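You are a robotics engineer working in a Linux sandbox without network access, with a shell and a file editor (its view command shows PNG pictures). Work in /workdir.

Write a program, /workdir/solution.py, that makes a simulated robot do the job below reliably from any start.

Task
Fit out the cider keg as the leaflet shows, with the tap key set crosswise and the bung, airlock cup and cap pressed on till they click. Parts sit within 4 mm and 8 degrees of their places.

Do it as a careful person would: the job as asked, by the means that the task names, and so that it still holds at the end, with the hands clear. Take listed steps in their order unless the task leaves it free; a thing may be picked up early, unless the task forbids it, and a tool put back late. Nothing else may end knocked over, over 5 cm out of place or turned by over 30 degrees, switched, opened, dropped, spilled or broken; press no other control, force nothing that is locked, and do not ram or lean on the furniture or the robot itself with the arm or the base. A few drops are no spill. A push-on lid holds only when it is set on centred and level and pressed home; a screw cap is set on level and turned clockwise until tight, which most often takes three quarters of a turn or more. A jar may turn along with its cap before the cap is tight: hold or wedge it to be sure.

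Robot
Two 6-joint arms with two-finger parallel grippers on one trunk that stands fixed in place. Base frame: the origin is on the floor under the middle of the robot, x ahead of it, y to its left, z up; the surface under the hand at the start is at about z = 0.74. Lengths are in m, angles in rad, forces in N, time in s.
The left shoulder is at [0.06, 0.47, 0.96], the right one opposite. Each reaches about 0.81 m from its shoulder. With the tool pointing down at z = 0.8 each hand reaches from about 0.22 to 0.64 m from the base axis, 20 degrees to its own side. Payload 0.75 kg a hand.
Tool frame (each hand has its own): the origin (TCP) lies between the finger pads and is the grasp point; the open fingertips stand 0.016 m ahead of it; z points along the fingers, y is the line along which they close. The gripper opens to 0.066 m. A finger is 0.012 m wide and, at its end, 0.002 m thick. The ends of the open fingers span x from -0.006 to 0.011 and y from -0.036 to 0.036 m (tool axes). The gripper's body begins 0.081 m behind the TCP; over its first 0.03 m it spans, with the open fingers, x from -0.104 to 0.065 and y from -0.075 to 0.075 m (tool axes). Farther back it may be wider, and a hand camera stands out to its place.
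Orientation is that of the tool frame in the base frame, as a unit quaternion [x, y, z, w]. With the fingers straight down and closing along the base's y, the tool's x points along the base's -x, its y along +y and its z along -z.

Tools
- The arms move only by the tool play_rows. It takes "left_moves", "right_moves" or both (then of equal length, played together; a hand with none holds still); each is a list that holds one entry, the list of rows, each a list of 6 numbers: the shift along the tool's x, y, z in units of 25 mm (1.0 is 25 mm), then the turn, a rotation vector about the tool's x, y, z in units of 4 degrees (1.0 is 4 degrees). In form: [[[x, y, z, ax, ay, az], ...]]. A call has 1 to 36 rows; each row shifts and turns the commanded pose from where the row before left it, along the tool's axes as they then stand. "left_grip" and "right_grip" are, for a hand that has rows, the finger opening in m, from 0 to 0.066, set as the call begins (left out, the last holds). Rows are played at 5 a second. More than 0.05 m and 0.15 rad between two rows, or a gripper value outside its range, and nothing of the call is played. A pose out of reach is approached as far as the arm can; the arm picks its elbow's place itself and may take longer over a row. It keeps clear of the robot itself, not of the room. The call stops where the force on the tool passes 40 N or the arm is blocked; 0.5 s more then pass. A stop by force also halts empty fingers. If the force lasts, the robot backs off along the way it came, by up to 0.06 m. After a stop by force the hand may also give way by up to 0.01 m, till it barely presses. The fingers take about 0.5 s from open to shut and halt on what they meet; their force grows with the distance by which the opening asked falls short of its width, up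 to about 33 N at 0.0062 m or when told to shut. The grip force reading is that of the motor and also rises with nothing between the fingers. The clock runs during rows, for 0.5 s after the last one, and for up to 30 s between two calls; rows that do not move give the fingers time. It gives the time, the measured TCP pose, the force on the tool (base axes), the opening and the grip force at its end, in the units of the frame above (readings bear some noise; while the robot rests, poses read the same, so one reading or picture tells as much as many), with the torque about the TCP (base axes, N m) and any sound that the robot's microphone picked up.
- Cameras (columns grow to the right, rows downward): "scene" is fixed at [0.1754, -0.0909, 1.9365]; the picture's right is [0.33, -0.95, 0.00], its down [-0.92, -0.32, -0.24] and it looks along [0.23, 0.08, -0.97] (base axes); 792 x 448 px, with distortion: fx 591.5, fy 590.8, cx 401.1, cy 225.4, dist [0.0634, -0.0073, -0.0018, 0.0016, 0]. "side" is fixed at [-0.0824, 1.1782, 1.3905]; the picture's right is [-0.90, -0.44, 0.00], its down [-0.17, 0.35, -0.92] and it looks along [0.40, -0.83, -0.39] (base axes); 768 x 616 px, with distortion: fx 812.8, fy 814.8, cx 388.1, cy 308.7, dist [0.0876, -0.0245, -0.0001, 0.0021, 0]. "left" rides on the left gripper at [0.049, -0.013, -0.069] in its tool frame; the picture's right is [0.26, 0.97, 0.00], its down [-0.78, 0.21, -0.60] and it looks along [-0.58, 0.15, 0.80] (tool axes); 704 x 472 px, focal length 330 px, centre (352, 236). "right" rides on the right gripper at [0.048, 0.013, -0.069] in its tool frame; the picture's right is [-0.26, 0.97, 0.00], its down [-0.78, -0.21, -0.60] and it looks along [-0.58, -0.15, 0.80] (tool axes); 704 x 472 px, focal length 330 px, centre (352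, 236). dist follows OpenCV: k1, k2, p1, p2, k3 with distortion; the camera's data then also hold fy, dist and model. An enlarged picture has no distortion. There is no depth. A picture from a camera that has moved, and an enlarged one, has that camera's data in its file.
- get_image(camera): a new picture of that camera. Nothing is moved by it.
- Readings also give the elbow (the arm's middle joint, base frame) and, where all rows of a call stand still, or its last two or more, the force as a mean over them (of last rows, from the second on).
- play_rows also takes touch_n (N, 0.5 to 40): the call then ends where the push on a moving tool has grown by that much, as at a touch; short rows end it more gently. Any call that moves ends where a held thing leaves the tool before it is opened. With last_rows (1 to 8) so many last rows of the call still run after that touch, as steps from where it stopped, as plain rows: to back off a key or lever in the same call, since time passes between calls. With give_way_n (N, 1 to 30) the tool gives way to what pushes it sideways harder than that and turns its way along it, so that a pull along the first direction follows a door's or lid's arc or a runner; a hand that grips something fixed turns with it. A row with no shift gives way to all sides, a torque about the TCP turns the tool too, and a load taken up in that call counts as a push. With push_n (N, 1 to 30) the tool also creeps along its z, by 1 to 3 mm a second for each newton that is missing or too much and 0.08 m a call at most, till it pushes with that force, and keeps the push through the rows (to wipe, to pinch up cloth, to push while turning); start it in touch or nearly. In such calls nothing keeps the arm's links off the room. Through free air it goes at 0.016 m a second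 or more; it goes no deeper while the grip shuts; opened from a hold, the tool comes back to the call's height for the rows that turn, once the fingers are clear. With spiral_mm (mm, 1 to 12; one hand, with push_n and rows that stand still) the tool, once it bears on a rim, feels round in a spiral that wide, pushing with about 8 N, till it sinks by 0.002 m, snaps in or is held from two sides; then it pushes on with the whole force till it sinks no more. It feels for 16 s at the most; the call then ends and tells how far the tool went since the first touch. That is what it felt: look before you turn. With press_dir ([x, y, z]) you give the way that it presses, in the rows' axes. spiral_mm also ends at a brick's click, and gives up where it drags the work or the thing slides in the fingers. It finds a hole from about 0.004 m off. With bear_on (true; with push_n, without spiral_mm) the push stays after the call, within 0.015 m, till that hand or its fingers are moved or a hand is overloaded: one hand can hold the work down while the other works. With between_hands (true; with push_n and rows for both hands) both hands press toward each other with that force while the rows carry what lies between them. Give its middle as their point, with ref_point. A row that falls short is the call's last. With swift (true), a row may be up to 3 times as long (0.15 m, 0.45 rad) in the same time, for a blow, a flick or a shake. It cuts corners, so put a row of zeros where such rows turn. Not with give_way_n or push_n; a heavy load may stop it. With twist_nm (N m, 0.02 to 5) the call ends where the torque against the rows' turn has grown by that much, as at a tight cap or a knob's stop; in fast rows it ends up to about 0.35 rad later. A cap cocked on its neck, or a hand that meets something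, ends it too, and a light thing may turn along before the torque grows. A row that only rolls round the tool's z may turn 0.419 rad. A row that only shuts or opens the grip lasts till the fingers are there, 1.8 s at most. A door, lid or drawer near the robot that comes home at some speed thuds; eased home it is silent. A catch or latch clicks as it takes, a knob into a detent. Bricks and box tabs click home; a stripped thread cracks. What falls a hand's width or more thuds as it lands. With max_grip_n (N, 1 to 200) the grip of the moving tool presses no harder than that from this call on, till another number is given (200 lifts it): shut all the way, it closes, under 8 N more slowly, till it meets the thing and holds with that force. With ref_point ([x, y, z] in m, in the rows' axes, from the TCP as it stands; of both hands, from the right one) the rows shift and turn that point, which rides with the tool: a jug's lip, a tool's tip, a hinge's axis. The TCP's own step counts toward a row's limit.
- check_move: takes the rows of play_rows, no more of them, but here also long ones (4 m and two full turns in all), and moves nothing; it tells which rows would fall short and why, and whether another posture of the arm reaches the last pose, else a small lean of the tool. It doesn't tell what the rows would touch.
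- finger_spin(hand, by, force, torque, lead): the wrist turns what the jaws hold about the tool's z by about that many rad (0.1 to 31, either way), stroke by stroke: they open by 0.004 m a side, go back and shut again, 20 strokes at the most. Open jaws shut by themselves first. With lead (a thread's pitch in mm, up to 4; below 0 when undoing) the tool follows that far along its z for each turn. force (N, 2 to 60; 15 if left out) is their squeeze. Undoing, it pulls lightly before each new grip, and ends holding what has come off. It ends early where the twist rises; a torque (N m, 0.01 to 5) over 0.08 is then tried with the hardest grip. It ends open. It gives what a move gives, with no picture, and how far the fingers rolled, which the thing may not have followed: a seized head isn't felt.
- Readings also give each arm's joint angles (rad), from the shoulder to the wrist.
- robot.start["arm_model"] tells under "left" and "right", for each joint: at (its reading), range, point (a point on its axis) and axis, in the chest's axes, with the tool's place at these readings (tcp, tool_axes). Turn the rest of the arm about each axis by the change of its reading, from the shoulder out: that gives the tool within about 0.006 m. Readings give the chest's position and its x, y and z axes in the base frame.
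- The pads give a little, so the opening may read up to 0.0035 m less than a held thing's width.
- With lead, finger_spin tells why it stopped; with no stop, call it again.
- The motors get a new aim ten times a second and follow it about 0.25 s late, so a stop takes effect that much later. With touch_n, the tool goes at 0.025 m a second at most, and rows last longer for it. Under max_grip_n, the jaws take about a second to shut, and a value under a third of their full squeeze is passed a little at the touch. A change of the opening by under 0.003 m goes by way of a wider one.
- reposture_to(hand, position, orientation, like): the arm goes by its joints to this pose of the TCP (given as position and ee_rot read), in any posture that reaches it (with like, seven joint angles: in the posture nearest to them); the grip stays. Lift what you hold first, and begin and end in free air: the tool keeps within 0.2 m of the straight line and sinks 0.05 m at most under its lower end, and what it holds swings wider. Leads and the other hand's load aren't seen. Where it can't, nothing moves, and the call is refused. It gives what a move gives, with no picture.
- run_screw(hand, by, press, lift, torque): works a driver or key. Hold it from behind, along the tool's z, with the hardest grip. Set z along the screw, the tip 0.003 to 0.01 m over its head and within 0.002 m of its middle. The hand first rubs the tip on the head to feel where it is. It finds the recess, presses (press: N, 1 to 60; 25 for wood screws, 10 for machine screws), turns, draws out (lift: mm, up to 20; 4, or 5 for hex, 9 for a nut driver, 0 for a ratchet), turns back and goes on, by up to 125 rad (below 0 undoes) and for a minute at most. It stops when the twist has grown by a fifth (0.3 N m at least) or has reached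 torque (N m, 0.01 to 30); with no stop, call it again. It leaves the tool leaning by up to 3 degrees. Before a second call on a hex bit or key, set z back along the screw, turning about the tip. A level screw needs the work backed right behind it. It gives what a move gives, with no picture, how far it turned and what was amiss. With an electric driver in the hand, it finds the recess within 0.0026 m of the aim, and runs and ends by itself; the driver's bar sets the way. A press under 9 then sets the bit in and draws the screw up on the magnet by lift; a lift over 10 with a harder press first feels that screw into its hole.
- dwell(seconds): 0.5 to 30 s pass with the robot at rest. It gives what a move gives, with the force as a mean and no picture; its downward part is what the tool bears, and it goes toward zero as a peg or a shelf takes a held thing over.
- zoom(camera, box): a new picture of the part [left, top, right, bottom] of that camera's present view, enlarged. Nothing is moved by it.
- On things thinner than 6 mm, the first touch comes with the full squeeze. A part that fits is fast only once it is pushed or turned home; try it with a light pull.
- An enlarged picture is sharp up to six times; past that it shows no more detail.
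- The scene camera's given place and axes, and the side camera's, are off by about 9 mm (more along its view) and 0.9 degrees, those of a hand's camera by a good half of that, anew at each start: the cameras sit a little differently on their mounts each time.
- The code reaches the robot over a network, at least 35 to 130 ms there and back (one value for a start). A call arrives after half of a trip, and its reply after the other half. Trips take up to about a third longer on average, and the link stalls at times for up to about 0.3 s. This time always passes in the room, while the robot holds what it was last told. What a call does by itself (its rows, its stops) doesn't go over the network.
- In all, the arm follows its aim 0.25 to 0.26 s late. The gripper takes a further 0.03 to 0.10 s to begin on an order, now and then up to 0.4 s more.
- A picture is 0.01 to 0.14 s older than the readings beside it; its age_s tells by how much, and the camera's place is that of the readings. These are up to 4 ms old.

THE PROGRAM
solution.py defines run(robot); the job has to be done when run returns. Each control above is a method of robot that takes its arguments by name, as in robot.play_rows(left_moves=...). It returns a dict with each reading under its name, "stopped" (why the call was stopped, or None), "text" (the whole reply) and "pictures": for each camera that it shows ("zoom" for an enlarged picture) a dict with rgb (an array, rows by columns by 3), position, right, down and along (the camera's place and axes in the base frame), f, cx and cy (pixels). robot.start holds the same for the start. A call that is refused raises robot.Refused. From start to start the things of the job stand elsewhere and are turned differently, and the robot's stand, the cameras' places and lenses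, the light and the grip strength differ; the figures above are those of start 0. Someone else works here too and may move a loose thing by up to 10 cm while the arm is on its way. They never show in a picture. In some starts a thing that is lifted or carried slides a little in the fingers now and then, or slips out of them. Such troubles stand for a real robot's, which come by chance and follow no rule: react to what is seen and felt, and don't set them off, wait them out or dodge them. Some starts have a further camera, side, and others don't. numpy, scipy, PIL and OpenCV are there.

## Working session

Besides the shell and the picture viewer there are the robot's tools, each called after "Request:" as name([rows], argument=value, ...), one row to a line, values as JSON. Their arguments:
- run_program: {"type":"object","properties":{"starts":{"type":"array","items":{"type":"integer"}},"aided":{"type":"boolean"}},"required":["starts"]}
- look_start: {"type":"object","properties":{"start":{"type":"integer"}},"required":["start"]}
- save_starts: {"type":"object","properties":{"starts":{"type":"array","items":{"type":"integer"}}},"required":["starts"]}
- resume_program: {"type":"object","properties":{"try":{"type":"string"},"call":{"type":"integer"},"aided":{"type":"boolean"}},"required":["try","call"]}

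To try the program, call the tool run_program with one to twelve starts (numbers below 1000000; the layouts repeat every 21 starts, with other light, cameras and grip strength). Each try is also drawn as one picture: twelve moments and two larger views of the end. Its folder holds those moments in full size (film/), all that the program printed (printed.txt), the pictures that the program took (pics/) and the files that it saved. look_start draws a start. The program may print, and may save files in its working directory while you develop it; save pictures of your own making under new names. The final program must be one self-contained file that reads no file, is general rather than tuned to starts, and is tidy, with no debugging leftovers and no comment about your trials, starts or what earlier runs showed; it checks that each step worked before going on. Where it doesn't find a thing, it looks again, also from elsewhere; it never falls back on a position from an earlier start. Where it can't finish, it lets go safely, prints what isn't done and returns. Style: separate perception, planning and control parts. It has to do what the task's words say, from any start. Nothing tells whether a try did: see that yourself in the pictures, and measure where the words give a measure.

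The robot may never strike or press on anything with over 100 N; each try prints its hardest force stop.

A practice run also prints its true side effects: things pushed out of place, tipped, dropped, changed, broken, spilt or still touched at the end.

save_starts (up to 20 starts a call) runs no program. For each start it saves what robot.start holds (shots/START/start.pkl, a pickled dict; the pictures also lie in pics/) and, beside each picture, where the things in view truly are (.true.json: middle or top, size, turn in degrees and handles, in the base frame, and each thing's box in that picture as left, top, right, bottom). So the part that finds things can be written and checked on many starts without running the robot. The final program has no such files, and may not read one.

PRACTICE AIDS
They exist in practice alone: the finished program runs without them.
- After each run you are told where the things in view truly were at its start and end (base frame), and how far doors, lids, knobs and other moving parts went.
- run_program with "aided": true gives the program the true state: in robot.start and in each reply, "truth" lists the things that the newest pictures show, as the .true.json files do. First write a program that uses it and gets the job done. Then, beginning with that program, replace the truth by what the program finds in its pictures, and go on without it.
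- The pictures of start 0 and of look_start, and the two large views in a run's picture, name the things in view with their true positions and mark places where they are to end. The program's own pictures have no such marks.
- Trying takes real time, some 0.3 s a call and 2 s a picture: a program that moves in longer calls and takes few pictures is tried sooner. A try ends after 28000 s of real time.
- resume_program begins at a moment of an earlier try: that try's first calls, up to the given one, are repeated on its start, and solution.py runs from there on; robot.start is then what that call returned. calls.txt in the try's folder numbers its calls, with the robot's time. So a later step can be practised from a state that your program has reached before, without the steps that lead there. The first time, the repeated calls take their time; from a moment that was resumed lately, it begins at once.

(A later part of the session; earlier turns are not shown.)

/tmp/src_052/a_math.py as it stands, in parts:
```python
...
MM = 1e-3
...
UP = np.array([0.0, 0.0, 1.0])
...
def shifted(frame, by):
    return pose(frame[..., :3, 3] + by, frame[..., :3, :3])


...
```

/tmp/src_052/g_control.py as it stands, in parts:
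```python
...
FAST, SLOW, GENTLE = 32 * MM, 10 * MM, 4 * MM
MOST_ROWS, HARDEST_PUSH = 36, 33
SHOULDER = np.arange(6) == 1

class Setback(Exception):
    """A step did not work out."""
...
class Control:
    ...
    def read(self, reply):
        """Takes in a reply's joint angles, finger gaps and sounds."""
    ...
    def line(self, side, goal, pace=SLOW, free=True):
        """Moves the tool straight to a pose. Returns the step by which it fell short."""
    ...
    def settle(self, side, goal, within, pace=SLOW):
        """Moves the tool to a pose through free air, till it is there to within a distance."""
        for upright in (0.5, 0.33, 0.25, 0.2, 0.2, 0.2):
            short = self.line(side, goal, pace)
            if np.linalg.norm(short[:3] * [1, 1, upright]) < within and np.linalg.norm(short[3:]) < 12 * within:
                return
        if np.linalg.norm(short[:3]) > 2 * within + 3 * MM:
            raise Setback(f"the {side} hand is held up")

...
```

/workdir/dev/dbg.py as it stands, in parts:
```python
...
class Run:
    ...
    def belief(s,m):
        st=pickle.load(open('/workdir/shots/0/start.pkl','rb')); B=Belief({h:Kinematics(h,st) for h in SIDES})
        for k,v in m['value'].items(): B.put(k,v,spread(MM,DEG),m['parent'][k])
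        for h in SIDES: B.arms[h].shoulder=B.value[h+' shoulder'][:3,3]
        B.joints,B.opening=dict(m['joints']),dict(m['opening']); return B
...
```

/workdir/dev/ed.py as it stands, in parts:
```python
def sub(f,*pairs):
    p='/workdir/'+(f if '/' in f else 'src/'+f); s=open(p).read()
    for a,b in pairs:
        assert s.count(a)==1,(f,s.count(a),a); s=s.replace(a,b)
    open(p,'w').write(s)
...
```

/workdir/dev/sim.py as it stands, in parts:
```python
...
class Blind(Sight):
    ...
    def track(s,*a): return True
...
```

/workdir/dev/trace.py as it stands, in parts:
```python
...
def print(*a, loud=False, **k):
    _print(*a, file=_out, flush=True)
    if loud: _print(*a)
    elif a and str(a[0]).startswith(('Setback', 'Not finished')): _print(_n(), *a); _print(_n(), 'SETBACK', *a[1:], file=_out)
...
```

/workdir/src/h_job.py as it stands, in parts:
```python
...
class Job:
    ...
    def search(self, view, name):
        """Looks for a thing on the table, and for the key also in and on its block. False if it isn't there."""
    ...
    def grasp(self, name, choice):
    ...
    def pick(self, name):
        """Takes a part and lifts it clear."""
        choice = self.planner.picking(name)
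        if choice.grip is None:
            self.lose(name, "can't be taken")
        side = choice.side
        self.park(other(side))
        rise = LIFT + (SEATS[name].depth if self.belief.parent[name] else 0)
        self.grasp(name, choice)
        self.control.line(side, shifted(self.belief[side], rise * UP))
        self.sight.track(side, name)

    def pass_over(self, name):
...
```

```bash
cd /workdir; cp -r src /tmp/src_055; cat > /tmp/e1.py <<'EOF'
exec(open('/workdir/dev/ed.py').read())
sub('/workdir/src/h_job.py',
("""        self.grasp(name, choice)
        self.control.line(side, shifted(self.belief[side], rise * UP))
        self.sight.track(side, name)
""","""        thuds = self.control.thuds
        self.grasp(name, choice)
        self.control.line(side, shifted(self.belief[side], rise * UP))
        if self.control.thuds > thuds:
            raise Setback("something has fallen")
        self.sight.track(side, name)
"""))
EOF
cat dev/ed.py; python /tmp/e1.py; grep -n "something has fallen" src/h_job.py
python - <<'EOF'
import re,glob,os
# statistics of settle shortfalls in logs
print(sorted(glob.glob('/workdir/runs/052*'))[:3])
EOF
head -c 3000 runs/052_start190/log.txt; cat dev/trace.py
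```

```text
def sub(f,*pairs):
    p='/workdir/'+(f if '/' in f else 'src/'+f); s=open(p).read()
    for a,b in pairs:
        assert s.count(a)==1,(f,s.count(a),a); s=s.replace(a,b)
    open(p,'w').write(s)
def between(f,a,b,new):
    p='/workdir/'+(f if '/' in f else 'src/'+f); s=open(p).read(); i=s.index(a); j=s.index(b,i) if b else len(s)
    open(p,'w').write(s[:i]+new+s[j:])
['/workdir/runs/052_start121', '/workdir/runs/052_start122', '/workdir/runs/052_start124']
#0 t=0 SURVEY
   #1 move l 378mm short[-0.7 0.8 1.7][-0.1 -0.3 -0.1] F[7.2 4.7 3.3]
   #2 move r 555mm short[-1.1 -1.3 -1.4][0.1 -0.0 0.1] F[7.1 -3.4 4.6]
   #4 search scene keg [387.6 46.5 831.5] tilt 0
   #5 search scene leaflet [734.9 -244.8 872.5] tilt 0
   #6 search scene tall block [626.3 246.6 776.0] tilt 0
   #7 search scene low block [536.0 -201.8 754.0] tilt 0
   #8 see s/key 0.82 n67 d[-0.4 -0.4 -0.1][0.1 0.4 -0.3] sd[1.0 1.0 1.5]
   #8 see s/key 0.82 n67 d[-0.4 -0.4 -0.1][0.1 0.4 -0.3] sd[1.1 1.0 1.6]
   #9 search scene bung [386.2 355.6 756.0] tilt 0
   #10 search scene cap [454.0 -342.3 753.4] tilt 0
   #11 search scene bell [570.1 -349.4 763.3] tilt 0
   #12 search scene thermometer [650.8 153.1 777.0] tilt 4
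   #13 search scene cup [622.8 24.4 778.5] tilt 1
#13 t=9 CALIBRATE left
   fingers left True [-6.6 1.1 2.7][0.4 -0.1 -0.1]
   #15 move l 510mm short[-0.0 -2.1 1.3][-0.4 -0.1 0.0] F[-7.0 8.5 -4.2]
   #16 see l/keg 0.92 n180 d[-12.4 8.9 -6.0][-0.4 3.7 0.2] sd[29.6 26.2 7.7]
   #17 move l 151mm short[0.5 1.2 -1.1][0.3 -0.2 -0.2] F[4.5 -5.5 4.7]
   #18 see l/keg 0.91 n179 d[-2.0 2.7 -5.2][0.3 0.6 0.1] sd[3.2 1.9 3.3]
   #19 move l 145mm short[1.3 0.6 0.5][0.0 0.1 0.2] F[-2.0 11.1 -6.4]
   #20 see l/keg 0.91 n213 d[0.1 -1.8 0.2][-0.1 -0.1 -0.3] sd[1.9 2.1 2.0]
   #21 move l 222mm short[-0.1 -0.8 0.2][-0.3 0.2 -0.1] F[3.9 -6.1 3.9]
   #22 see l/keg 0.90 n177 d[0.4 1.4 -1.0][0.2 -0.1 0.1] sd[1.7 1.4 1.8]
   #23 move l 171mm short[-0.8 -0.2 1.2][-0.1 -0.0 0.3] F[-11.0 4.5 -4.4]
   #24 see l/keg 0.88 n188 d[1.5 -3.2 3.1][-0.4 0.0 0.0] sd[1.0 1.2 1.3]
   #25 move l 458mm short[0.9 1.4 -0.1][0.0 0.2 0.2] F[6.8 4.0 4.2]
   cal left shoulder [-7.0 -0.3 -0.8] joints [1.3 0.7 -1.2 -3.6 -1.7 1.0]
#25 t=40 CALIBRATE right
   fingers right True [3.2 7.5 0.4][0.1 0.0 -0.2]
   #27 move r 628mm short[4.2 -0.2 4.9][0.4 -0.5 -0.2] F[-6.6 -12.1 -4.7]
   #28 see r/keg 0.86 n178 d[2.3 7.3 2.7][0.2 -2.1 0.7] sd[29.4 22.5 9.5]
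   #29 move r 175mm short[-0.1 0.4 0.5][-0.0 -0.3 0.2] F[0.1 12.8 0.5]
   #30 see r/keg 0.84 n169 d[-2.4 0.7 -2.4][-0.1 0.1 0.3] sd[3.1 4.6 4.8]
   #31 move r 251mm short[-1.4 0.8 -0.6][0.3 0.5 0.2] F[0.0 0.7 -4.4]
   #32 see r/keg 0.88 n203 d[-0.1 -0.8 -0.4][-0.1 -0.1 -0.0] sd[2.4 2.3 1.5]
   #33 move r 78mm short[-0.2 0.1 -1.1][0.1 0.1 -0.4] F[8.7 6.6 0.5]
   #34 see r/keg 0.85 n172 d[-0.3 1.3 1.0][0.1 -0.1 0.2] sd[1.8 1.8 1.6]
   #35 move r 181mm short[1.0 0.1 0.6][-0.4 -0.5 -0.1] F[-3.9 -14.6 -6.7]
   #36 see r/keg 0.86 n208 d[0.6 0.4 0.1][0.0 -0.1 -0.0] sd[1.2 1.3 1.0]
   #37 move r 669mm short[-0.4 -0.6 -0.8][0.1 0.3 0.0] F[6.8 -3.6 3.6]
   cal right shoulder [5.8 -0.4 0.4] joints [-0.6 -0.1 -0.1 1.6 1.7 0.3]
#37 t=70 SEARCH_BY_HAND
#37 t=70 FIT key
#37 t=70 PICK thermometer
#37 t=70 GRASP thermometer L x0 z70 w40 p30 o62 c1.7
   #38 grip l 62 -> 62.0 F0
   #39 move l 584mm short[-0.4 -2.9 1.4][0.1 -0.2 -0.2] F[-9.2 3.8 1.5]
   #40 see l/thermometer 0.77 n107 d[1.8 0.5 0.3][0.5 -0.4 1.7] sd[2.4 2.8 4.0]
   #41 move l 55mm sh

# ---------------------------------------------------------------- dev trace (not in the final file)
import pickle as _pk, time as _tm, traceback as _tb, copy as _cp
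np.set_printoptions(precision=1, suppress=True, linewidth=220)
_out = open('log.txt', 'w'); _print = print
def print(*a, loud=False, **k):
    _print(*a, file=_out, flush=True)
    if loud: _print(*a)
    elif a and str(a[0]).startswith(('Setback', 'Not finished')): _print(_n(), *a); _print(_n(), 'SETBACK', *a[1:], file=_out)
_T = dict(calls=[], meas=[], moves=[], npic=0, truth={})
class _Rob:
    def __init__(s, r): s.r = r; s.start = r.start; s.Refused = r.Refused
    def __getattr__(s, k):
        def f(**a):
            out = getattr(s.r, k)(**a)
            rec = {x: y for x, y in out.items() if x != 'pictures'}
            rec['pictures'] = {c: {x: y for x, y in p.items() if x != 'rgb'} for c, p in out.get('pictures', {}).items()}
            _T['calls'].append((k, a, rec)); _T['npic'] += len(rec['pictures'])
            for t in out.get('truth') or []: _T['truth'][t['name']] = t
            if k == 'play_rows':
                known = ('time', 'left', 'right', 'chest')
                odd = [l for l in out['text'].split('\n') if l.strip() and not l.startswith(known)]
                odd = [l for l in odd if not l.startswith(('Played', 'stops so far'))]
                if odd: print('   #%d TEXT' % len(_T['calls']), ' | '.join(odd)[:300])
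            return out
        return f
def _n(): return '#%d' % len(_T['calls'])
def _s(v): return '[' + ' '.join('%.1f' % x for x in v) + ']'
def _st(step): return _s(step[:3] / MM) + _s(step[3:] / DEG)
def _wrap(cls, name, before=None, after=None):
    old = getattr(cls, name)
    def new(self, *a, **k):
        c = before(self, *a, **k) if before else None
        out = old(self, *a, **k)
        if after: after(self, c, out, *a, **k)
        return out
    setattr(cls, name, new)
def _view(self, c, out, *a, **k): out.call = len(_T['calls'])
_wrap(Sight, 'view', after=_view)
def _match(self, c, out, view, name, shape, covers, noise):
    fit, prior = out; B = self.belief; e = B[name]
    _T['meas'].append(dict(call=view.call, name=name, cam=self.aligned(view).frame, camera=view.camera, expected=e, frame=fit.frame, score=fit.score, prior=prior,
                           value=dict(B.value), parent=dict(B.parent), joints=dict(B.joints), opening=dict(B.opening)))
    if view.camera != 'scene' or name != 'key' or fit.score > 0.45:
        print('   #%d see %s/%s %.2f n%d d%s sd%s' % (view.call, view.camera[0], name, fit.score, fit.count, _st(step_between(e, fit.frame)), _s(np.sqrt(np.diag(prior))[:3] / MM)))
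_wrap(Sight, 'match', after=_match)
def _search(self, c, out, view, name, *a):
    print('  ', _n(), 'search', view.camera, name, out and _s(apply(self.belief[name], SHAPES[name].middle) / MM) + ' tilt %.0f' % (angle_between(self.belief[name][:3, 2], UP) / DEG))
_wrap(Sight, 'search', after=_search)
def _f0(self, side, *a, **k): return self.belief.joints[side], self.aim[side]
def _f1(self, c, out, side, path, pace, free=True, **k):
    B = self.belief; goal = B.arms[side].tool(path[-1])
    _T['moves'].append(dict(call=len(_T['calls']), side=side, q0=c[0], aim0=c[1], path=path - B.value[side], q=B.joints[side], free=free, pace=pace))
    print('   %s move %s %.0fmm short%s F%s' % (_n(), side[0], np.linalg.norm(goal[:3, 3] - B.arms[side].tool(path[0])[:3, 3]) / MM, _st(step_between(B[side], goal)), _s(self.reply[side + '_contact_force'])))
_wrap(Control, 'follow', _f0, _f1)
def _p0(self, side, *a, **k): return self.belief[side]
def _p1(self, c, out, side, *a, **k):
    print('   %s push %s %s moved%s F%s lead%s' % (_n(), side[0], 'push' if a else 'relax', _st(step_between(c, self.belief[side])), _s(self.reply[side + '_contact_force']), _s((self.aim[side] - self.belief.joints[side]) * 1e3)))
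_wrap(Control, 'push', _p0, _p1); _wrap(Control, 'relax', _p0, _p1)
def _pl(self, c, out, side, aims, **k):
    import sys
    who = sys._getframe(2).f_code.co_name
    if who in ('tap', 'push'):
        B = self.belief; n = [n for n in PARTS if n in B and B.parent[n] in ('keg', 'bung', 'cup', side)][-1]
        where = apply(inverse(B[n]), apply(B[side], FINGERTIP)) - SHAPES[n].high[2] * UP
        print('     %s %s%s F%s lead%s' % (_n(), who, _s(where / MM), _s(self.reply[side + '_contact_force']), _s((self.aim[side] - B.joints[side]) * 1e3)))
_wrap(Control, 'play', after=_pl)
_wrap(Control, 'grip', after=lambda self, c, out, side, o, *a: print('   %s grip %s %.0f -> %.1f F%.0f' % (_n(), side[0], o / MM, out / MM, self.reply[side + '_grasp_force'])))
def _gd(c):
    if c.grip is None: return 'o%.0f c%.1f' % (c.opening * 1e3, c.cost)
    G = c.grip.frame; p = G[:3, 3] + G[:3, :3] @ PAD
    return '%s x%.0f z%.0f w%.0f p%.0f o%.0f c%.1f' % (c.side[0].upper(), p[0] * 1e3, p[2] * 1e3, c.grip.width * 1e3, np.arctan2(-G[2, 0] - G[2, 1], -G[2, 2]) / DEG, c.opening * 1e3, c.cost)
for _k in [k for k in vars(Job) if not k.startswith('_') and k not in ('travel', 'approach', 'park', 'look', 'work', 'offset', 'attempt', 'note', 'seated', 'any_loose', 'secure', 'ready_grip', 'note_click', 'let_go', 'close_on', 'glance', 'done', 'need', 'lose', 'accounted_for', 'set_fingers', 'search', 'fit_all', 'put_keg_back', 'bring_in_reach', 'park_both', 'missing', 'on_seat', 'find', 'take_as_seated', 'sunk', 'line_up')]:
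    _wrap(Job, _k, lambda self, *a, _k=_k, **k: print(_n(), 't=%.0f' % self.control.reply['time'], _k.upper(), *[_gd(x) if isinstance(x, Choice) else x for x in a if isinstance(x, (str, Choice))]))
def _look(self, c, out, side, name):
    B = self.belief; seat = B[SEATS[name].base] @ SEATS[name].frame; rel = inverse(seat) @ B[name]
    print('      %s in seat: %s tilt %s' % (name, _s(rel[:3, 3] / MM), _s(rel[:2, 2] / DEG)), 'sd', _s(np.sqrt(np.diag(B.doubt(name, 'keg'))[:3]) / MM))
_wrap(Job, 'look', after=_look)
def _watch(self, c, out, side, name, *a):
    B = self.belief; w = B[side + ' camera'][:3, 3] - B[name][:3, 3]
    print('      watch', out, 'dist %.0f el %.0f az %.0f' % (np.linalg.norm(w) / MM, np.arcsin(unit(w)[2]) / DEG, np.arctan2(w[1], w[0]) / DEG))
_wrap(Job, 'watch', after=_watch)
for _k in ('shoving', 'key_turning'):
    _wrap(Planner, _k, after=lambda self, c, out, *a, _k=_k: print('  ', _k, out.side and (out.side, _s(out.frame[:3, 3] / MM), _s(out.move[:2, 3] / MM), '%.0f c%.1f' % (heading_of(out.move) / DEG, out.cost))))
_wrap(Job, 'calibrate', after=lambda self, c, out, side: print('   cal', side, 'shoulder', _s((self.belief.arms[side].shoulder - self.sight.arms_as_read[side].shoulder) / MM), 'joints', _s(self.belief.value[side] / DEG)))
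_wrap(Sight, 'measure_fingers', after=lambda self, c, out, view: print('   fingers', view.camera, out, _st(step_between(self.mounts[view.camera], self.belief.value[view.camera + ' camera']))))
_wrap(Job, 'give_up', lambda self, e: print(_tb.format_exc()[-200:] if not isinstance(e, Setback) else '', loud=not isinstance(e, Setback)) or print(_tb.format_exc()))
_run = run
def run(robot):
    t0 = _tm.time(); c0 = _tm.process_time()
    try: _run(_Rob(robot))
    except Exception: print(_n(), _tb.format_exc()[-160:], loud=True); print(_tb.format_exc())
    finally:
        _pk.dump(_T, open('trace.pkl', 'wb')); print('real %.0f s cpu %.0f s calls %d pics %d' % (_tm.time() - t0, _tm.process_time() - c0, len(_T['calls']), _T['npic']), loud=True)
def _save(self, *a, **k):
    keep = lambda o, *skip: {x: y for x, y in vars(o).items() if x not in skip}
    _T.setdefault('states', {})[len(_T['calls']) + _T.get('base', 0)] = _pk.dumps(dict(
        belief=keep(self.belief, 'arms'), control=keep(self.control, 'robot', 'belief', 'reply'), start=_T.get('start'),
        held=self.held and (self.planner.load(self.held.side), GRIPS[self.planner.load(self.held.side)].index(self.held.grip), keep(self.held, 'grip')),
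        job=keep(self, 'belief', 'control', 'sight', 'planner', 'held', 'refusal')))
for _k in ('pick', 'insert', 'press', 'tap', 'get_clear', 'pass_over'): _wrap(Job, _k, _save)
def restore(robot, folder, call):
    """A Job as it was at that call of an earlier try."""
    T = _pk.load(open('/workdir/runs/%s/trace.pkl' % folder, 'rb')); now = robot.start
    first = _pk.load(open('/workdir/shots/%d/start.pkl' % int(folder.split('start')[1]), 'rb'))
    robot.start = first; J = Job(robot); robot.start = now; _T['base'] = call
    if call in T.get('states', {}):
        s = _pk.loads(T['states'][call]); vars(J.belief).update(s['belief']); vars(J.control).update(s['control']); vars(J).update(s['job'])
        if s['held']: J.held = Choice(0, grip=GRIPS[s['held'][0]][s['held'][1]]); vars(J.held).update(s['held'][2])
        J.control.reply = [r for k, a, r in T['calls'][:call - T.get('base', 0)] if 'time' in r][-1]
    else:
        m = [m for m in T['meas'] if m['call'] <= call][-1]
        for k, v in m['value'].items(): J.belief.put(k, v, np.eye(6) * 1e-6 if k in SIDES else spread(0.3 * MM, 0.1 * DEG), m['parent'][k])
        J.control.read(now); J.control.aim = dict(J.belief.joints)
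    for h in SIDES: J.belief.arms[h].shoulder = J.belief.value[h + ' shoulder'][:3, 3]
    return JTraceback (most recent call last):
  File "/tmp/e1.py", line 2, in <module>
    sub('/workdir/src/h_job.py',
    ~~~^^^^^^^^^^^^^^^^^^^^^^^^^
    ("""        self.grasp(name, choice)
    ^^^^^^^^^^^^^^^^^^^^^^^^^^^^^^^^^^^^
    ...<7 lines>...
            self.sight.track(side, name)
            ^^^^^^^^^^^^^^^^^^^^^^^^^^^^
    """))
    ^^^^^
  File "<string>", line 2, in sub
FileNotFoundError: [Errno 2] No such file or directory: '/workdir//workdir/src/h_job.py'
```

```bash
cd /workdir; sed -i "s#/workdir/src/h_job.py#h_job.py#" /tmp/e1.py; python /tmp/e1.py; grep -n "something has fallen" src/h_job.py
python - <<'EOF'
import re,glob,numpy as np,pickle
rows=[]
for f in sorted(glob.glob('/workdir/runs/05[0-2]*/log.txt')):
    L=open(f).read().split('\n'); prev=None
    for l in L:
        m=re.search(r'#(\d+) move (\w) (\d+)mm short\[(.*?)\]\[(.*?)\] F\[(.*?)\]',l)
        if m:
            s=np.linalg.norm([float(x) for x in m[4].split()]); 
            if prev and prev[0]==int(m[1])-1 and prev[1]==m[2] and min(prev[2],s)>4.5: print(f[14:27],m[1],m[3],round(prev[2],1),round(s,1),m[6])
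            prev=(int(m[1]),m[2],s)
EOF
```

```text
294:            raise Setback("something has fallen")
050_start103/ 51 20 14.1 17.1 2.3 13.6 13.0
050_start103/ 52 21 17.1 12.2 0.6 10.9 9.8
051_start113/ 154 7 7.3 5.3 6.8 7.0 5.6
051_start113/ 181 5 5.5 5.4 2.0 2.9 3.3
051_start113/ 238 5 5.4 5.0 -6.3 5.8 0.1
051_start114/ 49 17 13.2 13.9 0.0 9.5 9.7
051_start116/ 48 45 25.9 36.5 20.3 3.4 -2.0
051_start116/ 49 47 36.5 46.1 10.0 12.3 10.2
051_start116/ 108 6 5.8 5.7 8.5 4.4 -0.5
051_start116/ 116 7 7.1 5.1 -8.0 -2.9 2.6
052_start121/ 215 8 7.9 5.5 -0.5 0.7 3.4
052_start124/ 50 20 16.0 13.1 -1.0 8.9 9.5
052_start126/ 309 5 5.3 4.5 5.0 3.8 -1.8
052_start141/ 217 8 7.8 4.8 -2.4 3.1 2.3
052_start141/ 290 5 5.2 4.8 3.7 3.3 3.9
052_start190/ 810 11 10.6 10.1 -2.3 -0.5 20.6
052_start190/ 811 10 10.1 10.5 -0.1 -1.4 23.2
052_start190/ 812 10 10.5 11.1 -3.8 6.2 26.0
052_start190/ 813 11 11.1 11.1 1.2 1.0 31.6
052_start190/ 814 11 11.1 8.2 3.5 -3.9 32.8
052_start190/ 817 30 30.9 30.0 -6.3 14.7 -1.6
052_start190/ 818 30 30.0 30.4 -6.4 13.7 -2.9
052_start190/ 821 30 30.7 28.0 -8.0 14.6 -4.6
052_start190/ 822 30 28.0 29.5 -7.2 15.5 -4.0
052_start190/ 825 30 39.7 47.6 -8.6 18.0 -3.3
052_start190/ 826 30 47.6 47.3 -7.8 19.1 -3.7
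052_start190/ 827 581 47.3 13.4 -0.2 -1.6 5.0
```

```bash
cd /workdir; cat > /tmp/e2.py <<'EOF'
exec(open('/workdir/dev/ed.py').read())
sub('g_control.py',
("""        for upright in (0.5, 0.33, 0.25, 0.2, 0.2, 0.2):
            short = self.line(side, goal, pace)
            if np.linalg.norm(short[:3] * [1, 1, upright]) < within and np.linalg.norm(short[3:]) < 12 * within:
                return
""","""        for again, upright in enumerate((0.5, 0.33, 0.25, 0.2, 0.2, 0.2)):
            short = self.line(side, goal, pace)
            if np.linalg.norm(short[:3] * [1, 1, upright]) < within and np.linalg.norm(short[3:]) < 12 * within:
                return
            if again and np.linalg.norm(short[:3]) > BLOCKED:
                break
"""),
("MOST_ROWS, HARDEST_PUSH = 36, 33\n","MOST_ROWS, HARDEST_PUSH, BLOCKED = 36, 33, 9 * MM\n"))
EOF
python /tmp/e2.py; dev/build.sh; timeout 500 python dev/sim.py "[0]" | tail -3;  timeout 500 python dev/bench.py "[0,14]" q | tail -5
```

```text
2576 solution.py
0 15s key L x0 z40 w44 p15 o66 c1.1 | W1 d405 e40 0s | the L x0 z25 w6 p155 o28 c9.0 | the R x0 z70 w40 p60 o62 c1.9 | W1 d319 e57 0s | bun L x0 z30 w36 p30 o58 c0.5 | W1 d319 e33 0s | cup R x0 z58 w36 p50 o58 c0.8 | W1 d265 e43 0s | bel R x0 z41 w22 p55 o44 c1.1 | W1 d263 e46 0s | cap R x0 z17 w42 p50 o64 c1.1 | W1 d331 e47 0s
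0 keg 0.93 lea 0.94 tal 0.88 low 0.81 key bun 0.92 cap 0.90 bel 0.83 the 0.73 cup 0.52
14 keg 0.93 lea 0.94 tal 0.88 low 0.88 key bun 0.94 cap 0.94 bel 0.83 the 0.82#2 cup 0.67
```

Request:
run_program(starts=[210,211,212,213,214,215,216,217,218,219,220,221])

```text
start 210: the program ran to its end; ended at 545 s after 401 calls; force stops 0; side effects: none; picture: runs/056_start210/film.png
truly, at the start (base frame, m): oak keg middle [0.424, 0.105, 0.831], turned -160.0 degrees; tap key middle [0.545, 0.334, 0.811], turned -112.0 degrees; dial thermometer middle [0.291, 0.416, 0.778], turned -178.0 degrees; airlock bell middle [0.446, -0.281, 0.763], turned 42.0 degrees; bored bung middle [0.403, 0.336, 0.755], turned -109.0 degrees; airlock cup middle [0.323, -0.269, 0.779], turned -42.0 degrees; airlock cap middle [0.434, -0.351, 0.753], turned -129.0 degrees; tall fitting block middle [0.557, 0.364, 0.776], turned -112.0 degrees; low fitting block middle [0.54, -0.2, 0.754], turned -90.0 degrees
truly, at the end (base frame, m): oak keg middle [0.424, 0.105, 0.831], turned -160.0 degrees; tap key middle [0.317, 0.065, 0.815], turned -70.0 degrees; dial thermometer middle [0.498, 0.132, 0.901], turned 39.0 degrees; airlock bell middle [0.449, 0.115, 0.973], turned 171.0 degrees; bored bung middle [0.45, 0.114, 0.918], turned 179.0 degrees; airlock cup middle [0.45, 0.114, 0.951], turned -112.0 degrees; airlock cap middle [0.449, 0.114, 0.99], turned 0.0 degrees
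#224 Setback: the right hand is held up
real 676 s cpu 42 s calls 401 pics 205

start 211: the program ran to its end; ended at 1186 s after 768 calls; force stops 0; side effects: none; picture: runs/056_start211/film.png
truly, at the start (base frame, m): oak keg middle [0.389, 0.052, 0.831], turned -133.0 degrees; tap key middle [0.619, 0.217, 0.811], turned -115.0 degrees; dial thermometer middle [0.656, 0.155, 0.778], turned 153.0 degrees; airlock bell middle [0.573, -0.348, 0.763], turned 146.0 degrees; bored bung middle [0.393, 0.358, 0.755], turned 50.0 degrees; airlock cup middle [0.626, 0.025, 0.779], turned -132.0 degrees; airlock cap middle [0.457, -0.339, 0.753], turned -56.0 degrees; low fitting block middle [0.54, -0.2, 0.754], turned -90.0 degrees
truly, at the end (base frame, m): oak keg middle [0.389, 0.052, 0.831], turned -133.0 degrees; tap key middle [0.311, -0.032, 0.815], turned -42.0 degrees; dial thermometer middle [0.444, 0.11, 0.901], turned -158.0 degrees; airlock bell middle [0.405, 0.071, 0.974], turned -136.0 degrees; bored bung middle [0.408, 0.072, 0.919], turned -118.0 degrees; airlock cup middle [0.408, 0.072, 0.952], turned -96.0 degrees; airlock cap middle [0.408, 0.072, 0.991], turned 151.0 degrees
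#205 Setback: the bung is not where it was
#293 Setback: the right hand is held up
#466 Setback: the cap is not where it was
#527 Setback: the cup is not where it was
#578 Setback: the cup is not where it was
#630 Setback: the cup is not where it was
#672 Setback: the cup is not to be seen
#708 Setback: the cup is not where it was
#730 Setback: no hand can press the cup
#742 Setback: no hand can press the cup
#754 Setback: no hand can press the cup
#766 Setback: no hand can press the cup
#768 Not finished (too many setbacks): the cup is not fitted; the cap is not fitted
real 1237 s cpu 141 s calls 768 pics 409

start 212: the program ran to its end; ended at 564 s after 422 calls; force stops 0; side effects: none; picture: runs/056_start212/film.png
truly, at the start (base frame, m): oak keg middle [0.47, -0.101, 0.831], turned 52.0 degrees; tap key middle [0.638, 0.147, 0.811], turned -64.0 degrees; dial thermometer middle [0.476, 0.417, 0.778], turned -38.0 degrees; airlock bell middle [0.456, -0.295, 0.763], turned -92.0 degrees; bored bung middle [0.427, 0.088, 0.755], turned -91.0 degrees; airlock cup middle [0.588, -0.422, 0.779], turned 28.0 degrees; airlock cap middle [0.379, -0.354, 0.753], turned 96.0 degrees; low fitting block middle [0.54, -0.3, 0.754], turned -90.0 degrees
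truly, at the end (base frame, m): oak keg middle [0.47, -0.101, 0.831], turned 52.0 degrees; tap key middle [0.54, -0.01, 0.815], turned -38.0 degrees; dial thermometer middle [0.421, -0.164, 0.901], turned 129.0 degrees; airlock bell middle [0.455, -0.122, 0.973], turned -141.0 degrees; bored bung middle [0.453, -0.123, 0.918], turned -61.0 degrees; airlock cup middle [0.453, -0.123, 0.951], turned 109.0 degrees; airlock cap middle [0.453, -0.122, 0.99], turned 27.0 degrees
#16 Setback: the keg is not where it was
#303 Setback: the right arm doesn't reach
real 741 s cpu 44 s calls 422 pics 212

start 213: the program ran to its end; ended at 581 s after 455 calls; force stops 0; side effects: none; picture: runs/056_start213/film.png
truly, at the start (base frame, m): oak keg middle [0.382, 0.025, 0.831], turned 103.0 degrees; tap key middle [0.579, 0.273, 0.811], turned -97.0 degrees; dial thermometer middle [0.605, 0.214, 0.778], turned -75.0 degrees; airlock bell middle [0.555, -0.126, 0.763], turned 78.0 degrees; bored bung middle [0.397, 0.309, 0.755], turned -70.0 degrees; airlock cup middle [0.554, -0.074, 0.779], turned -13.0 degrees; airlock cap middle [0.54, -0.419, 0.753], turned 30.0 degrees; low fitting block middle [0.54, -0.25, 0.754], turned -90.0 degrees
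truly, at the end (base frame, m): oak keg middle [0.382, 0.025, 0.831], turned 103.0 degrees; tap key middle [0.356, 0.137, 0.815], turned -167.0 degrees; dial thermometer middle [0.4, -0.052, 0.901], turned 165.0 degrees; airlock bell middle [0.388, -0.001, 0.973], turned 61.0 degrees; bored bung middle [0.388, -0.002, 0.918], turned -176.0 degrees; airlock cup middle [0.388, -0.002, 0.951], turned -17.0 degrees; airlock cap middle [0.388, -0.002, 0.99], turned 143.0 degrees
#236 Setback: the cup is stuck
#271 Setback: the cup is stuck
real 796 s cpu 47 s calls 455 pics 228

start 214: the program ran to its end; ended at 585 s after 450 calls; force stops 0; side effects: none; picture: runs/056_start214/film.png
truly, at the start (base frame, m): oak keg middle [0.421, -0.026, 0.831], turned -13.0 degrees; tap key middle [0.536, 0.133, 0.811], turned -88.0 degrees; dial thermometer middle [0.347, 0.213, 0.778], turned 114.0 degrees; airlock bell middle [0.638, -0.097, 0.763], turned 5.0 degrees; bored bung middle [0.69, 0.22, 0.755], turned 104.0 degrees; airlock cup middle [0.592, -0.393, 0.779], turned -5.0 degrees; airlock cap middle [0.403, -0.236, 0.753], turned -53.0 degrees; tall fitting block middle [0.535, 0.166, 0.776], turned -88.0 degrees; low fitting block middle [0.54, -0.3, 0.754], turned -90.0 degrees
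truly, at the end (base frame, m): oak keg middle [0.421, -0.026, 0.831], turned -13.0 degrees; tap key middle [0.532, -0.051, 0.815], turned -104.0 degrees; dial thermometer middle [0.344, -0.008, 0.901], turned -27.0 degrees; airlock bell middle [0.395, -0.018, 0.973], turned 24.0 degrees; bored bung middle [0.394, -0.02, 0.918], turned 91.0 degrees; airlock cup middle [0.394, -0.02, 0.951], turned -6.0 degrees; airlock cap middle [0.394, -0.019, 0.99], turned 19.0 degrees
#366 Setback: the cap is not where it was
real 764 s cpu 56 s calls 450 pics 213

start 215: the program ran to its end; ended at 515 s after 389 calls; force stops 0; side effects: none; picture: runs/056_start215/film.png
truly, at the start (base frame, m): oak keg middle [0.37, -0.064, 0.831], turned 3.0 degrees; tap key middle [0.626, 0.135, 0.811], turned -93.0 degrees; dial thermometer middle [0.343, 0.226, 0.778], turned -76.0 degrees; airlock bell middle [0.501, 0.127, 0.763], turned -32.0 degrees; bored bung middle [0.473, 0.281, 0.755], turned -10.0 degrees; airlock cup middle [0.494, -0.185, 0.779], turned 8.0 degrees; airlock cap middle [0.372, -0.249, 0.753], turned 27.0 degrees; tall fitting block middle [0.627, 0.168, 0.776], turned -93.0 degrees; low fitting block middle [0.54, -0.3, 0.754], turned -90.0 degrees
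truly, at the end (base frame, m): oak keg middle [0.371, -0.063, 0.831], turned 2.0 degrees; tap key middle [0.485, -0.06, 0.815], turned -87.0 degrees; dial thermometer middle [0.292, -0.065, 0.901], turned -141.0 degrees; airlock bell middle [0.345, -0.064, 0.973], turned -11.0 degrees; bored bung middle [0.343, -0.064, 0.918], turned -78.0 degrees; airlock cup middle [0.343, -0.064, 0.951], turned -29.0 degrees; airlock cap middle [0.344, -0.064, 0.99], turned -41.0 degrees
real 694 s cpu 50 s calls 389 pics 188

start 216: the program ran to its end; ended at 511 s after 381 calls; force stops 0; side effects: none; picture: runs/056_start216/film.png
truly, at the start (base frame, m): oak keg middle [0.383, -0.084, 0.831], turned -6.0 degrees; tap key middle [0.546, 0.287, 0.811], turned -74.0 degrees; dial thermometer middle [0.365, 0.322, 0.778], turned -133.0 degrees; airlock bell middle [0.589, -0.106, 0.763], turned -64.0 degrees; bored bung middle [0.601, 0.108, 0.755], turned 83.0 degrees; airlock cup middle [0.585, -0.417, 0.779], turned 128.0 degrees; airlock cap middle [0.411, -0.267, 0.753], turned 26.0 degrees; low fitting block middle [0.54, -0.25, 0.754], turned -90.0 degrees
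truly, at the end (base frame, m): oak keg middle [0.383, -0.084, 0.831], turned -6.0 degrees; tap key middle [0.497, -0.097, 0.815], turned -96.0 degrees; dial thermometer middle [0.305, -0.075, 0.901], turned -135.0 degrees; airlock bell middle [0.357, -0.081, 0.973], turned -61.0 degrees; bored bung middle [0.356, -0.081, 0.918], turned 77.0 degrees; airlock cup middle [0.356, -0.081, 0.951], turned 131.0 degrees; airlock cap middle [0.356, -0.082, 0.99], turned -28.0 degrees
real 674 s cpu 52 s calls 381 pics 193

start 217: the program ran to its end; ended at 502 s after 376 calls; force stops 0; side effects: none; picture: runs/056_start217/film.png
truly, at the start (base frame, m): oak keg middle [0.351, 0.017, 0.831], turned 99.0 degrees; tap key middle [0.604, 0.274, 0.811], turned -95.0 degrees; dial thermometer middle [0.624, 0.468, 0.778], turned -15.0 degrees; airlock bell middle [0.567, 0.201, 0.763], turned -171.0 degrees; bored bung middle [0.312, 0.233, 0.755], turned -143.0 degrees; airlock cup middle [0.512, 0.127, 0.779], turned 22.0 degrees; airlock cap middle [0.444, -0.27, 0.753], turned -114.0 degrees; low fitting block middle [0.54, -0.15, 0.754], turned -90.0 degrees
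truly, at the end (base frame, m): oak keg middle [0.351, 0.017, 0.831], turned 99.0 degrees; tap key middle [0.334, 0.13, 0.815], turned -171.0 degrees; dial thermometer middle [0.363, -0.06, 0.901], turned 171.0 degrees; airlock bell middle [0.356, -0.01, 0.973], turned 100.0 degrees; bored bung middle [0.355, -0.01, 0.918], turned 129.0 degrees; airlock cup middle [0.355, -0.01, 0.951], turned 44.0 degrees; airlock cap middle [0.356, -0.01, 0.99], turned -136.0 degrees
real 644 s cpu 42 s calls 376 pics 189

start 218: the program ran to its end; ended at 610 s after 413 calls; force stops 0; side effects: none; picture: runs/056_start218/film.png
truly, at the start (base frame, m): oak keg middle [0.543, -0.035, 0.831], turned -66.0 degrees; tap key middle [0.535, 0.296, 0.811], turned -80.0 degrees; dial thermometer middle [0.461, 0.334, 0.778], turned 132.0 degrees; airlock bell middle [0.517, -0.291, 0.763], turned -22.0 degrees; bored bung middle [0.293, 0.251, 0.755], turned -171.0 degrees; airlock cup middle [0.343, -0.269, 0.779], turned 78.0 degrees; airlock cap middle [0.411, -0.258, 0.753], turned 58.0 degrees; tall fitting block middle [0.529, 0.329, 0.776], turned -80.0 degrees; low fitting block middle [0.59, -0.25, 0.754], turned -90.0 degrees
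truly, at the end (base frame, m): oak keg middle [0.543, -0.035, 0.831], turned -66.0 degrees; tap key middle [0.589, -0.14, 0.815], turned -157.0 degrees; dial thermometer middle [0.511, 0.038, 0.901], turned -101.0 degrees; airlock bell middle [0.534, -0.01, 0.973], turned 73.0 degrees; bored bung middle [0.532, -0.01, 0.918], turned -78.0 degrees; airlock cup middle [0.532, -0.01, 0.951], turned -17.0 degrees; airlock cap middle [0.532, -0.01, 0.99], turned -18.0 degrees
real 731 s cpu 48 s calls 413 pics 199

start 219: the program ran to its end; ended at 679 s after 478 calls; force stops 0; side effects: none; picture: runs/056_start219/film.png
truly, at the start (base frame, m): oak keg middle [0.577, 0.142, 0.831], turned 2.0 degrees; tap key middle [0.53, 0.333, 0.811], turned -117.0 degrees; dial thermometer middle [0.359, 0.506, 0.778], turned 151.0 degrees; airlock bell middle [0.501, -0.039, 0.763], turned 63.0 degrees; bored bung middle [0.355, 0.013, 0.755], turned 81.0 degrees; airlock cup middle [0.428, -0.029, 0.779], turned 54.0 degrees; airlock cap middle [0.435, -0.299, 0.753], turned 154.0 degrees; low fitting block middle [0.54, -0.2, 0.754], turned -90.0 degrees
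truly, at the end (base frame, m): oak keg middle [0.574, 0.117, 0.831], turned 28.0 degrees; tap key middle [0.676, 0.171, 0.815], turned 118.0 degrees; dial thermometer middle [0.505, 0.079, 0.901], turned 56.0 degrees; bored bung middle [0.55, 0.104, 0.918], turned 106.0 degrees; airlock cup middle [0.55, 0.104, 0.951], turned 51.0 degrees; airlock cap middle [0.551, 0.104, 0.99], turned 52.0 degrees
#154 Setback: the right hand is held up
#215 Setback: the bung is not where it was
real 842 s cpu 58 s calls 478 pics 242

start 220: the program ran to its end; ended at 571 s after 405 calls; force stops 0; side effects: none; picture: runs/056_start220/film.png
truly, at the start (base frame, m): oak keg middle [0.563, -0.198, 0.831], turned 111.0 degrees; tap key middle [0.636, 0.114, 0.811], turned -54.0 degrees; dial thermometer middle [0.34, 0.253, 0.778], turned -49.0 degrees; airlock bell middle [0.281, -0.212, 0.763], turned -13.0 degrees; bored bung middle [0.337, 0.148, 0.755], turned 55.0 degrees; airlock cup middle [0.376, -0.217, 0.779], turned 63.0 degrees; airlock cap middle [0.299, -0.331, 0.753], turned -130.0 degrees; tall fitting block middle [0.616, 0.14, 0.776], turned -54.0 degrees
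truly, at the end (base frame, m): oak keg middle [0.563, -0.198, 0.831], turned 111.0 degrees; tap key middle [0.522, -0.09, 0.815], turned -158.0 degrees; dial thermometer middle [0.591, -0.272, 0.901], turned 131.0 degrees; airlock bell middle [0.573, -0.224, 0.973], turned -113.0 degrees; bored bung middle [0.573, -0.223, 0.918], turned -54.0 degrees; airlock cup middle [0.573, -0.223, 0.951], turned 101.0 degrees; airlock cap middle [0.573, -0.223, 0.99], turned 130.0 degrees
real 717 s cpu 47 s calls 405 pics 196

start 221: the program ran to its end; ended at 641 s after 436 calls; force stops 0; side effects: none; picture: runs/056_start221/film.png
truly, at the start (base frame, m): oak keg middle [0.526, 0.03, 0.831], turned -3.0 degrees; tap key middle [0.617, 0.168, 0.811], turned -90.0 degrees; dial thermometer middle [0.581, 0.508, 0.778], turned 136.0 degrees; airlock bell middle [0.395, -0.352, 0.763], turned -71.0 degrees; bored bung middle [0.392, 0.164, 0.755], turned -124.0 degrees; airlock cup middle [0.44, -0.11, 0.779], turned -145.0 degrees; airlock cap middle [0.283, -0.284, 0.753], turned 48.0 degrees; low fitting block middle [0.54, -0.2, 0.754], turned -90.0 degrees; tall fitting block middle [0.617, 0.201, 0.776], turned -90.0 degrees
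truly, at the end (base frame, m): oak keg middle [0.532, 0.007, 0.831], turned -17.0 degrees; tap key middle [0.642, -0.027, 0.815], turned -107.0 degrees; dial thermometer middle [0.456, 0.031, 0.901], turned -52.0 degrees; airlock bell middle [0.505, 0.014, 0.973], turned -148.0 degrees; bored bung middle [0.506, 0.015, 0.918], turned 171.0 degrees; airlock cup middle [0.506, 0.015, 0.951], turned 148.0 degrees; airlock cap middle [0.506, 0.015, 0.99], turned -38.0 degrees
real 791 s cpu 53 s calls 436 pics 208
```

```bash
cd /workdir; cat dev/ctx.sh; for r in 056_start210 056_start211 056_start219; do echo == $r; grep -n -B14 "SETBACK the right hand is held" runs/$r/log.txt | cut -c1-170; done
```

```text
#!/bin/bash
# ctx.sh run pattern before after
grep -B${3:-8} -A${4:-2} -E "$2" /workdir/runs/$1/log.txt | grep -v "^Setback" | cut -c1-${5:-125}
== 056_start210
322-   #219 see s/bung 0.00 n0 d[0.0 0.0 0.0][0.0 0.0 0.0] sd[0.6 0.6 0.7]
323-   #219 see s/cup 0.00 n0 d[0.0 0.0 0.0][0.0 0.0 0.0] sd[0.9 0.8 1.1]
324-      cup in seat: [-0.2 3.0 78.4] tilt [0.3 -0.2] sd [0.9 0.8 1.0]
325-   #220 move r 36mm short[1.7 0.6 -1.8][0.2 -0.1 0.0] F[12.6 16.7 3.0]
326-   #221 see r/keg 0.83 n25 d[0.4 0.0 0.4][0.0 -0.0 -0.0] sd[1.1 1.0 1.0]
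327-   #221 see r/bung 0.00 n0 d[0.0 0.0 0.0][0.0 0.0 0.0] sd[0.7 0.6 0.7]
328-   #221 see r/cup 0.66 n125 d[-0.0 -0.0 0.0][0.0 -0.0 -0.0] sd[2.0 3.2 2.0]
329-   #222 see s/keg 0.87 n69 d[-0.1 0.1 0.1][-0.0 -0.0 -0.0] sd[0.6 0.6 0.6]
330-   #222 see s/bung 0.00 n0 d[0.0 0.0 0.0][0.0 0.0 0.0] sd[0.6 0.6 0.7]
331-   #222 see s/cup 0.00 n0 d[0.0 0.0 0.0][0.0 0.0 0.0] sd[0.7 0.6 0.8]
332-      cup in seat: [-0.9 -1.4 43.8] tilt [-0.2 0.1] sd [0.6 0.5 0.5]
333-   #223 move r 7mm short[0.3 0.5 -5.5][-0.2 0.0 0.2] F[10.2 13.4 3.0]
334-   #224 move r 6mm short[-0.2 -0.4 9.8][0.7 -0.5 0.0] F[-10.8 -13.4 -3.3]
335-Setback: the right hand is held up
336:#224 SETBACK the right hand is held up
== 056_start211
391-   #284 see s/cup 0.65 n167 d[0.1 0.1 -0.2][-0.0 -0.0 -0.0] sd[0.8 0.4 1.8]
392-#284 t=374 FIT cup
393-#284 t=374 PICK cup
394-#284 t=374 GRASP cup R x0 z58 w36 p55 o58 c7.6
395-   #285 grip r 58 -> 58.1 F0
396-   #286 move r 779mm short[0.7 0.0 4.8][-0.1 -0.4 0.2] F[-8.2 -10.2 5.5]
397-   #287 see r/cup 0.64 n131 d[1.6 1.2 1.3][0.0 -0.2 -1.0] sd[1.1 1.3 2.0]
398-   #288 move r 14mm short[-0.3 2.0 2.1][0.2 -0.2 -0.0] F[-10.1 -14.1 6.0]
399-   #289 move r 3mm short[-0.9 0.5 -1.2][0.1 0.2 0.0] F[-1.9 -4.0 2.8]
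400-   #290 move r 2mm short[1.6 -1.7 2.5][0.1 -0.4 -0.2] F[-7.0 -9.0 4.2]
401-   #291 move r 3mm short[-1.2 1.0 -2.1][-0.0 0.2 -0.1] F[11.7 16.1 -7.7]
402-   #292 move r 3mm short[-1.9 -1.0 -6.6][-0.3 0.7 0.3] F[-5.7 -8.6 5.2]
403-   #293 move r 7mm short[1.3 1.1 5.6][0.4 -0.3 -0.3] F[-7.0 -9.1 4.2]
404-Setback: the right hand is held up
405:#293 SETBACK the right hand is held up
== 056_start219
192-   #147 see s/keg 0.91 n145 d[-0.1 -0.1 0.2][0.0 -0.0 0.0] sd[0.7 0.7 0.6]
193-   #147 see s/thermometer 0.17 n8 d[-0.1 -0.0 0.0][-0.0 -0.0 0.0] sd[0.8 0.9 0.8]
194-      thermometer in seat: [-1.1 0.1 114.1] tilt [-0.6 -0.4] sd [0.7 0.8 0.6]
195-   #148 move r 34mm short[-0.9 -0.6 14.0][0.6 -0.8 0.2] F[9.4 11.6 2.3]
196-   #149 see r/keg 0.79 n96 d[-0.3 0.1 0.3][0.0 -0.0 -0.0] sd[0.7 0.7 0.6]
197-   #149 see r/thermometer 0.77 n93 d[0.0 -0.1 0.0][0.0 -0.0 0.0] sd[2.2 3.9 2.0]
198-   #150 see s/keg 0.89 n142 d[0.0 -0.1 0.1][0.0 -0.0 0.0] sd[0.6 0.6 0.6]
199-   #150 see s/thermometer 0.11 n4 d[-0.5 -0.4 0.1][0.0 -0.1 0.0] sd[0.7 0.9 0.8]
200-      thermometer in seat: [-1.3 1.1 66.8] tilt [0.9 0.1] sd [0.6 0.8 0.5]
201-   #151 move r 8mm short[1.0 0.3 -5.3][-0.4 0.1 -0.2] F[14.4 15.0 2.2]
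202-   #152 move r 5mm short[-0.4 -0.9 -3.2][-0.3 0.4 -0.3] F[-12.3 -13.2 0.1]
203-   #153 move r 3mm short[1.4 -0.9 3.4][0.2 -0.3 -0.3] F[-2.8 -4.7 -0.9]
204-   #154 move r 4mm short[-1.7 -0.3 -11.7][-0.5 0.6 0.3] F[-3.3 -3.0 -0.2]
205-Setback: the right hand is held up
206:#154 SETBACK the right hand is held up
```

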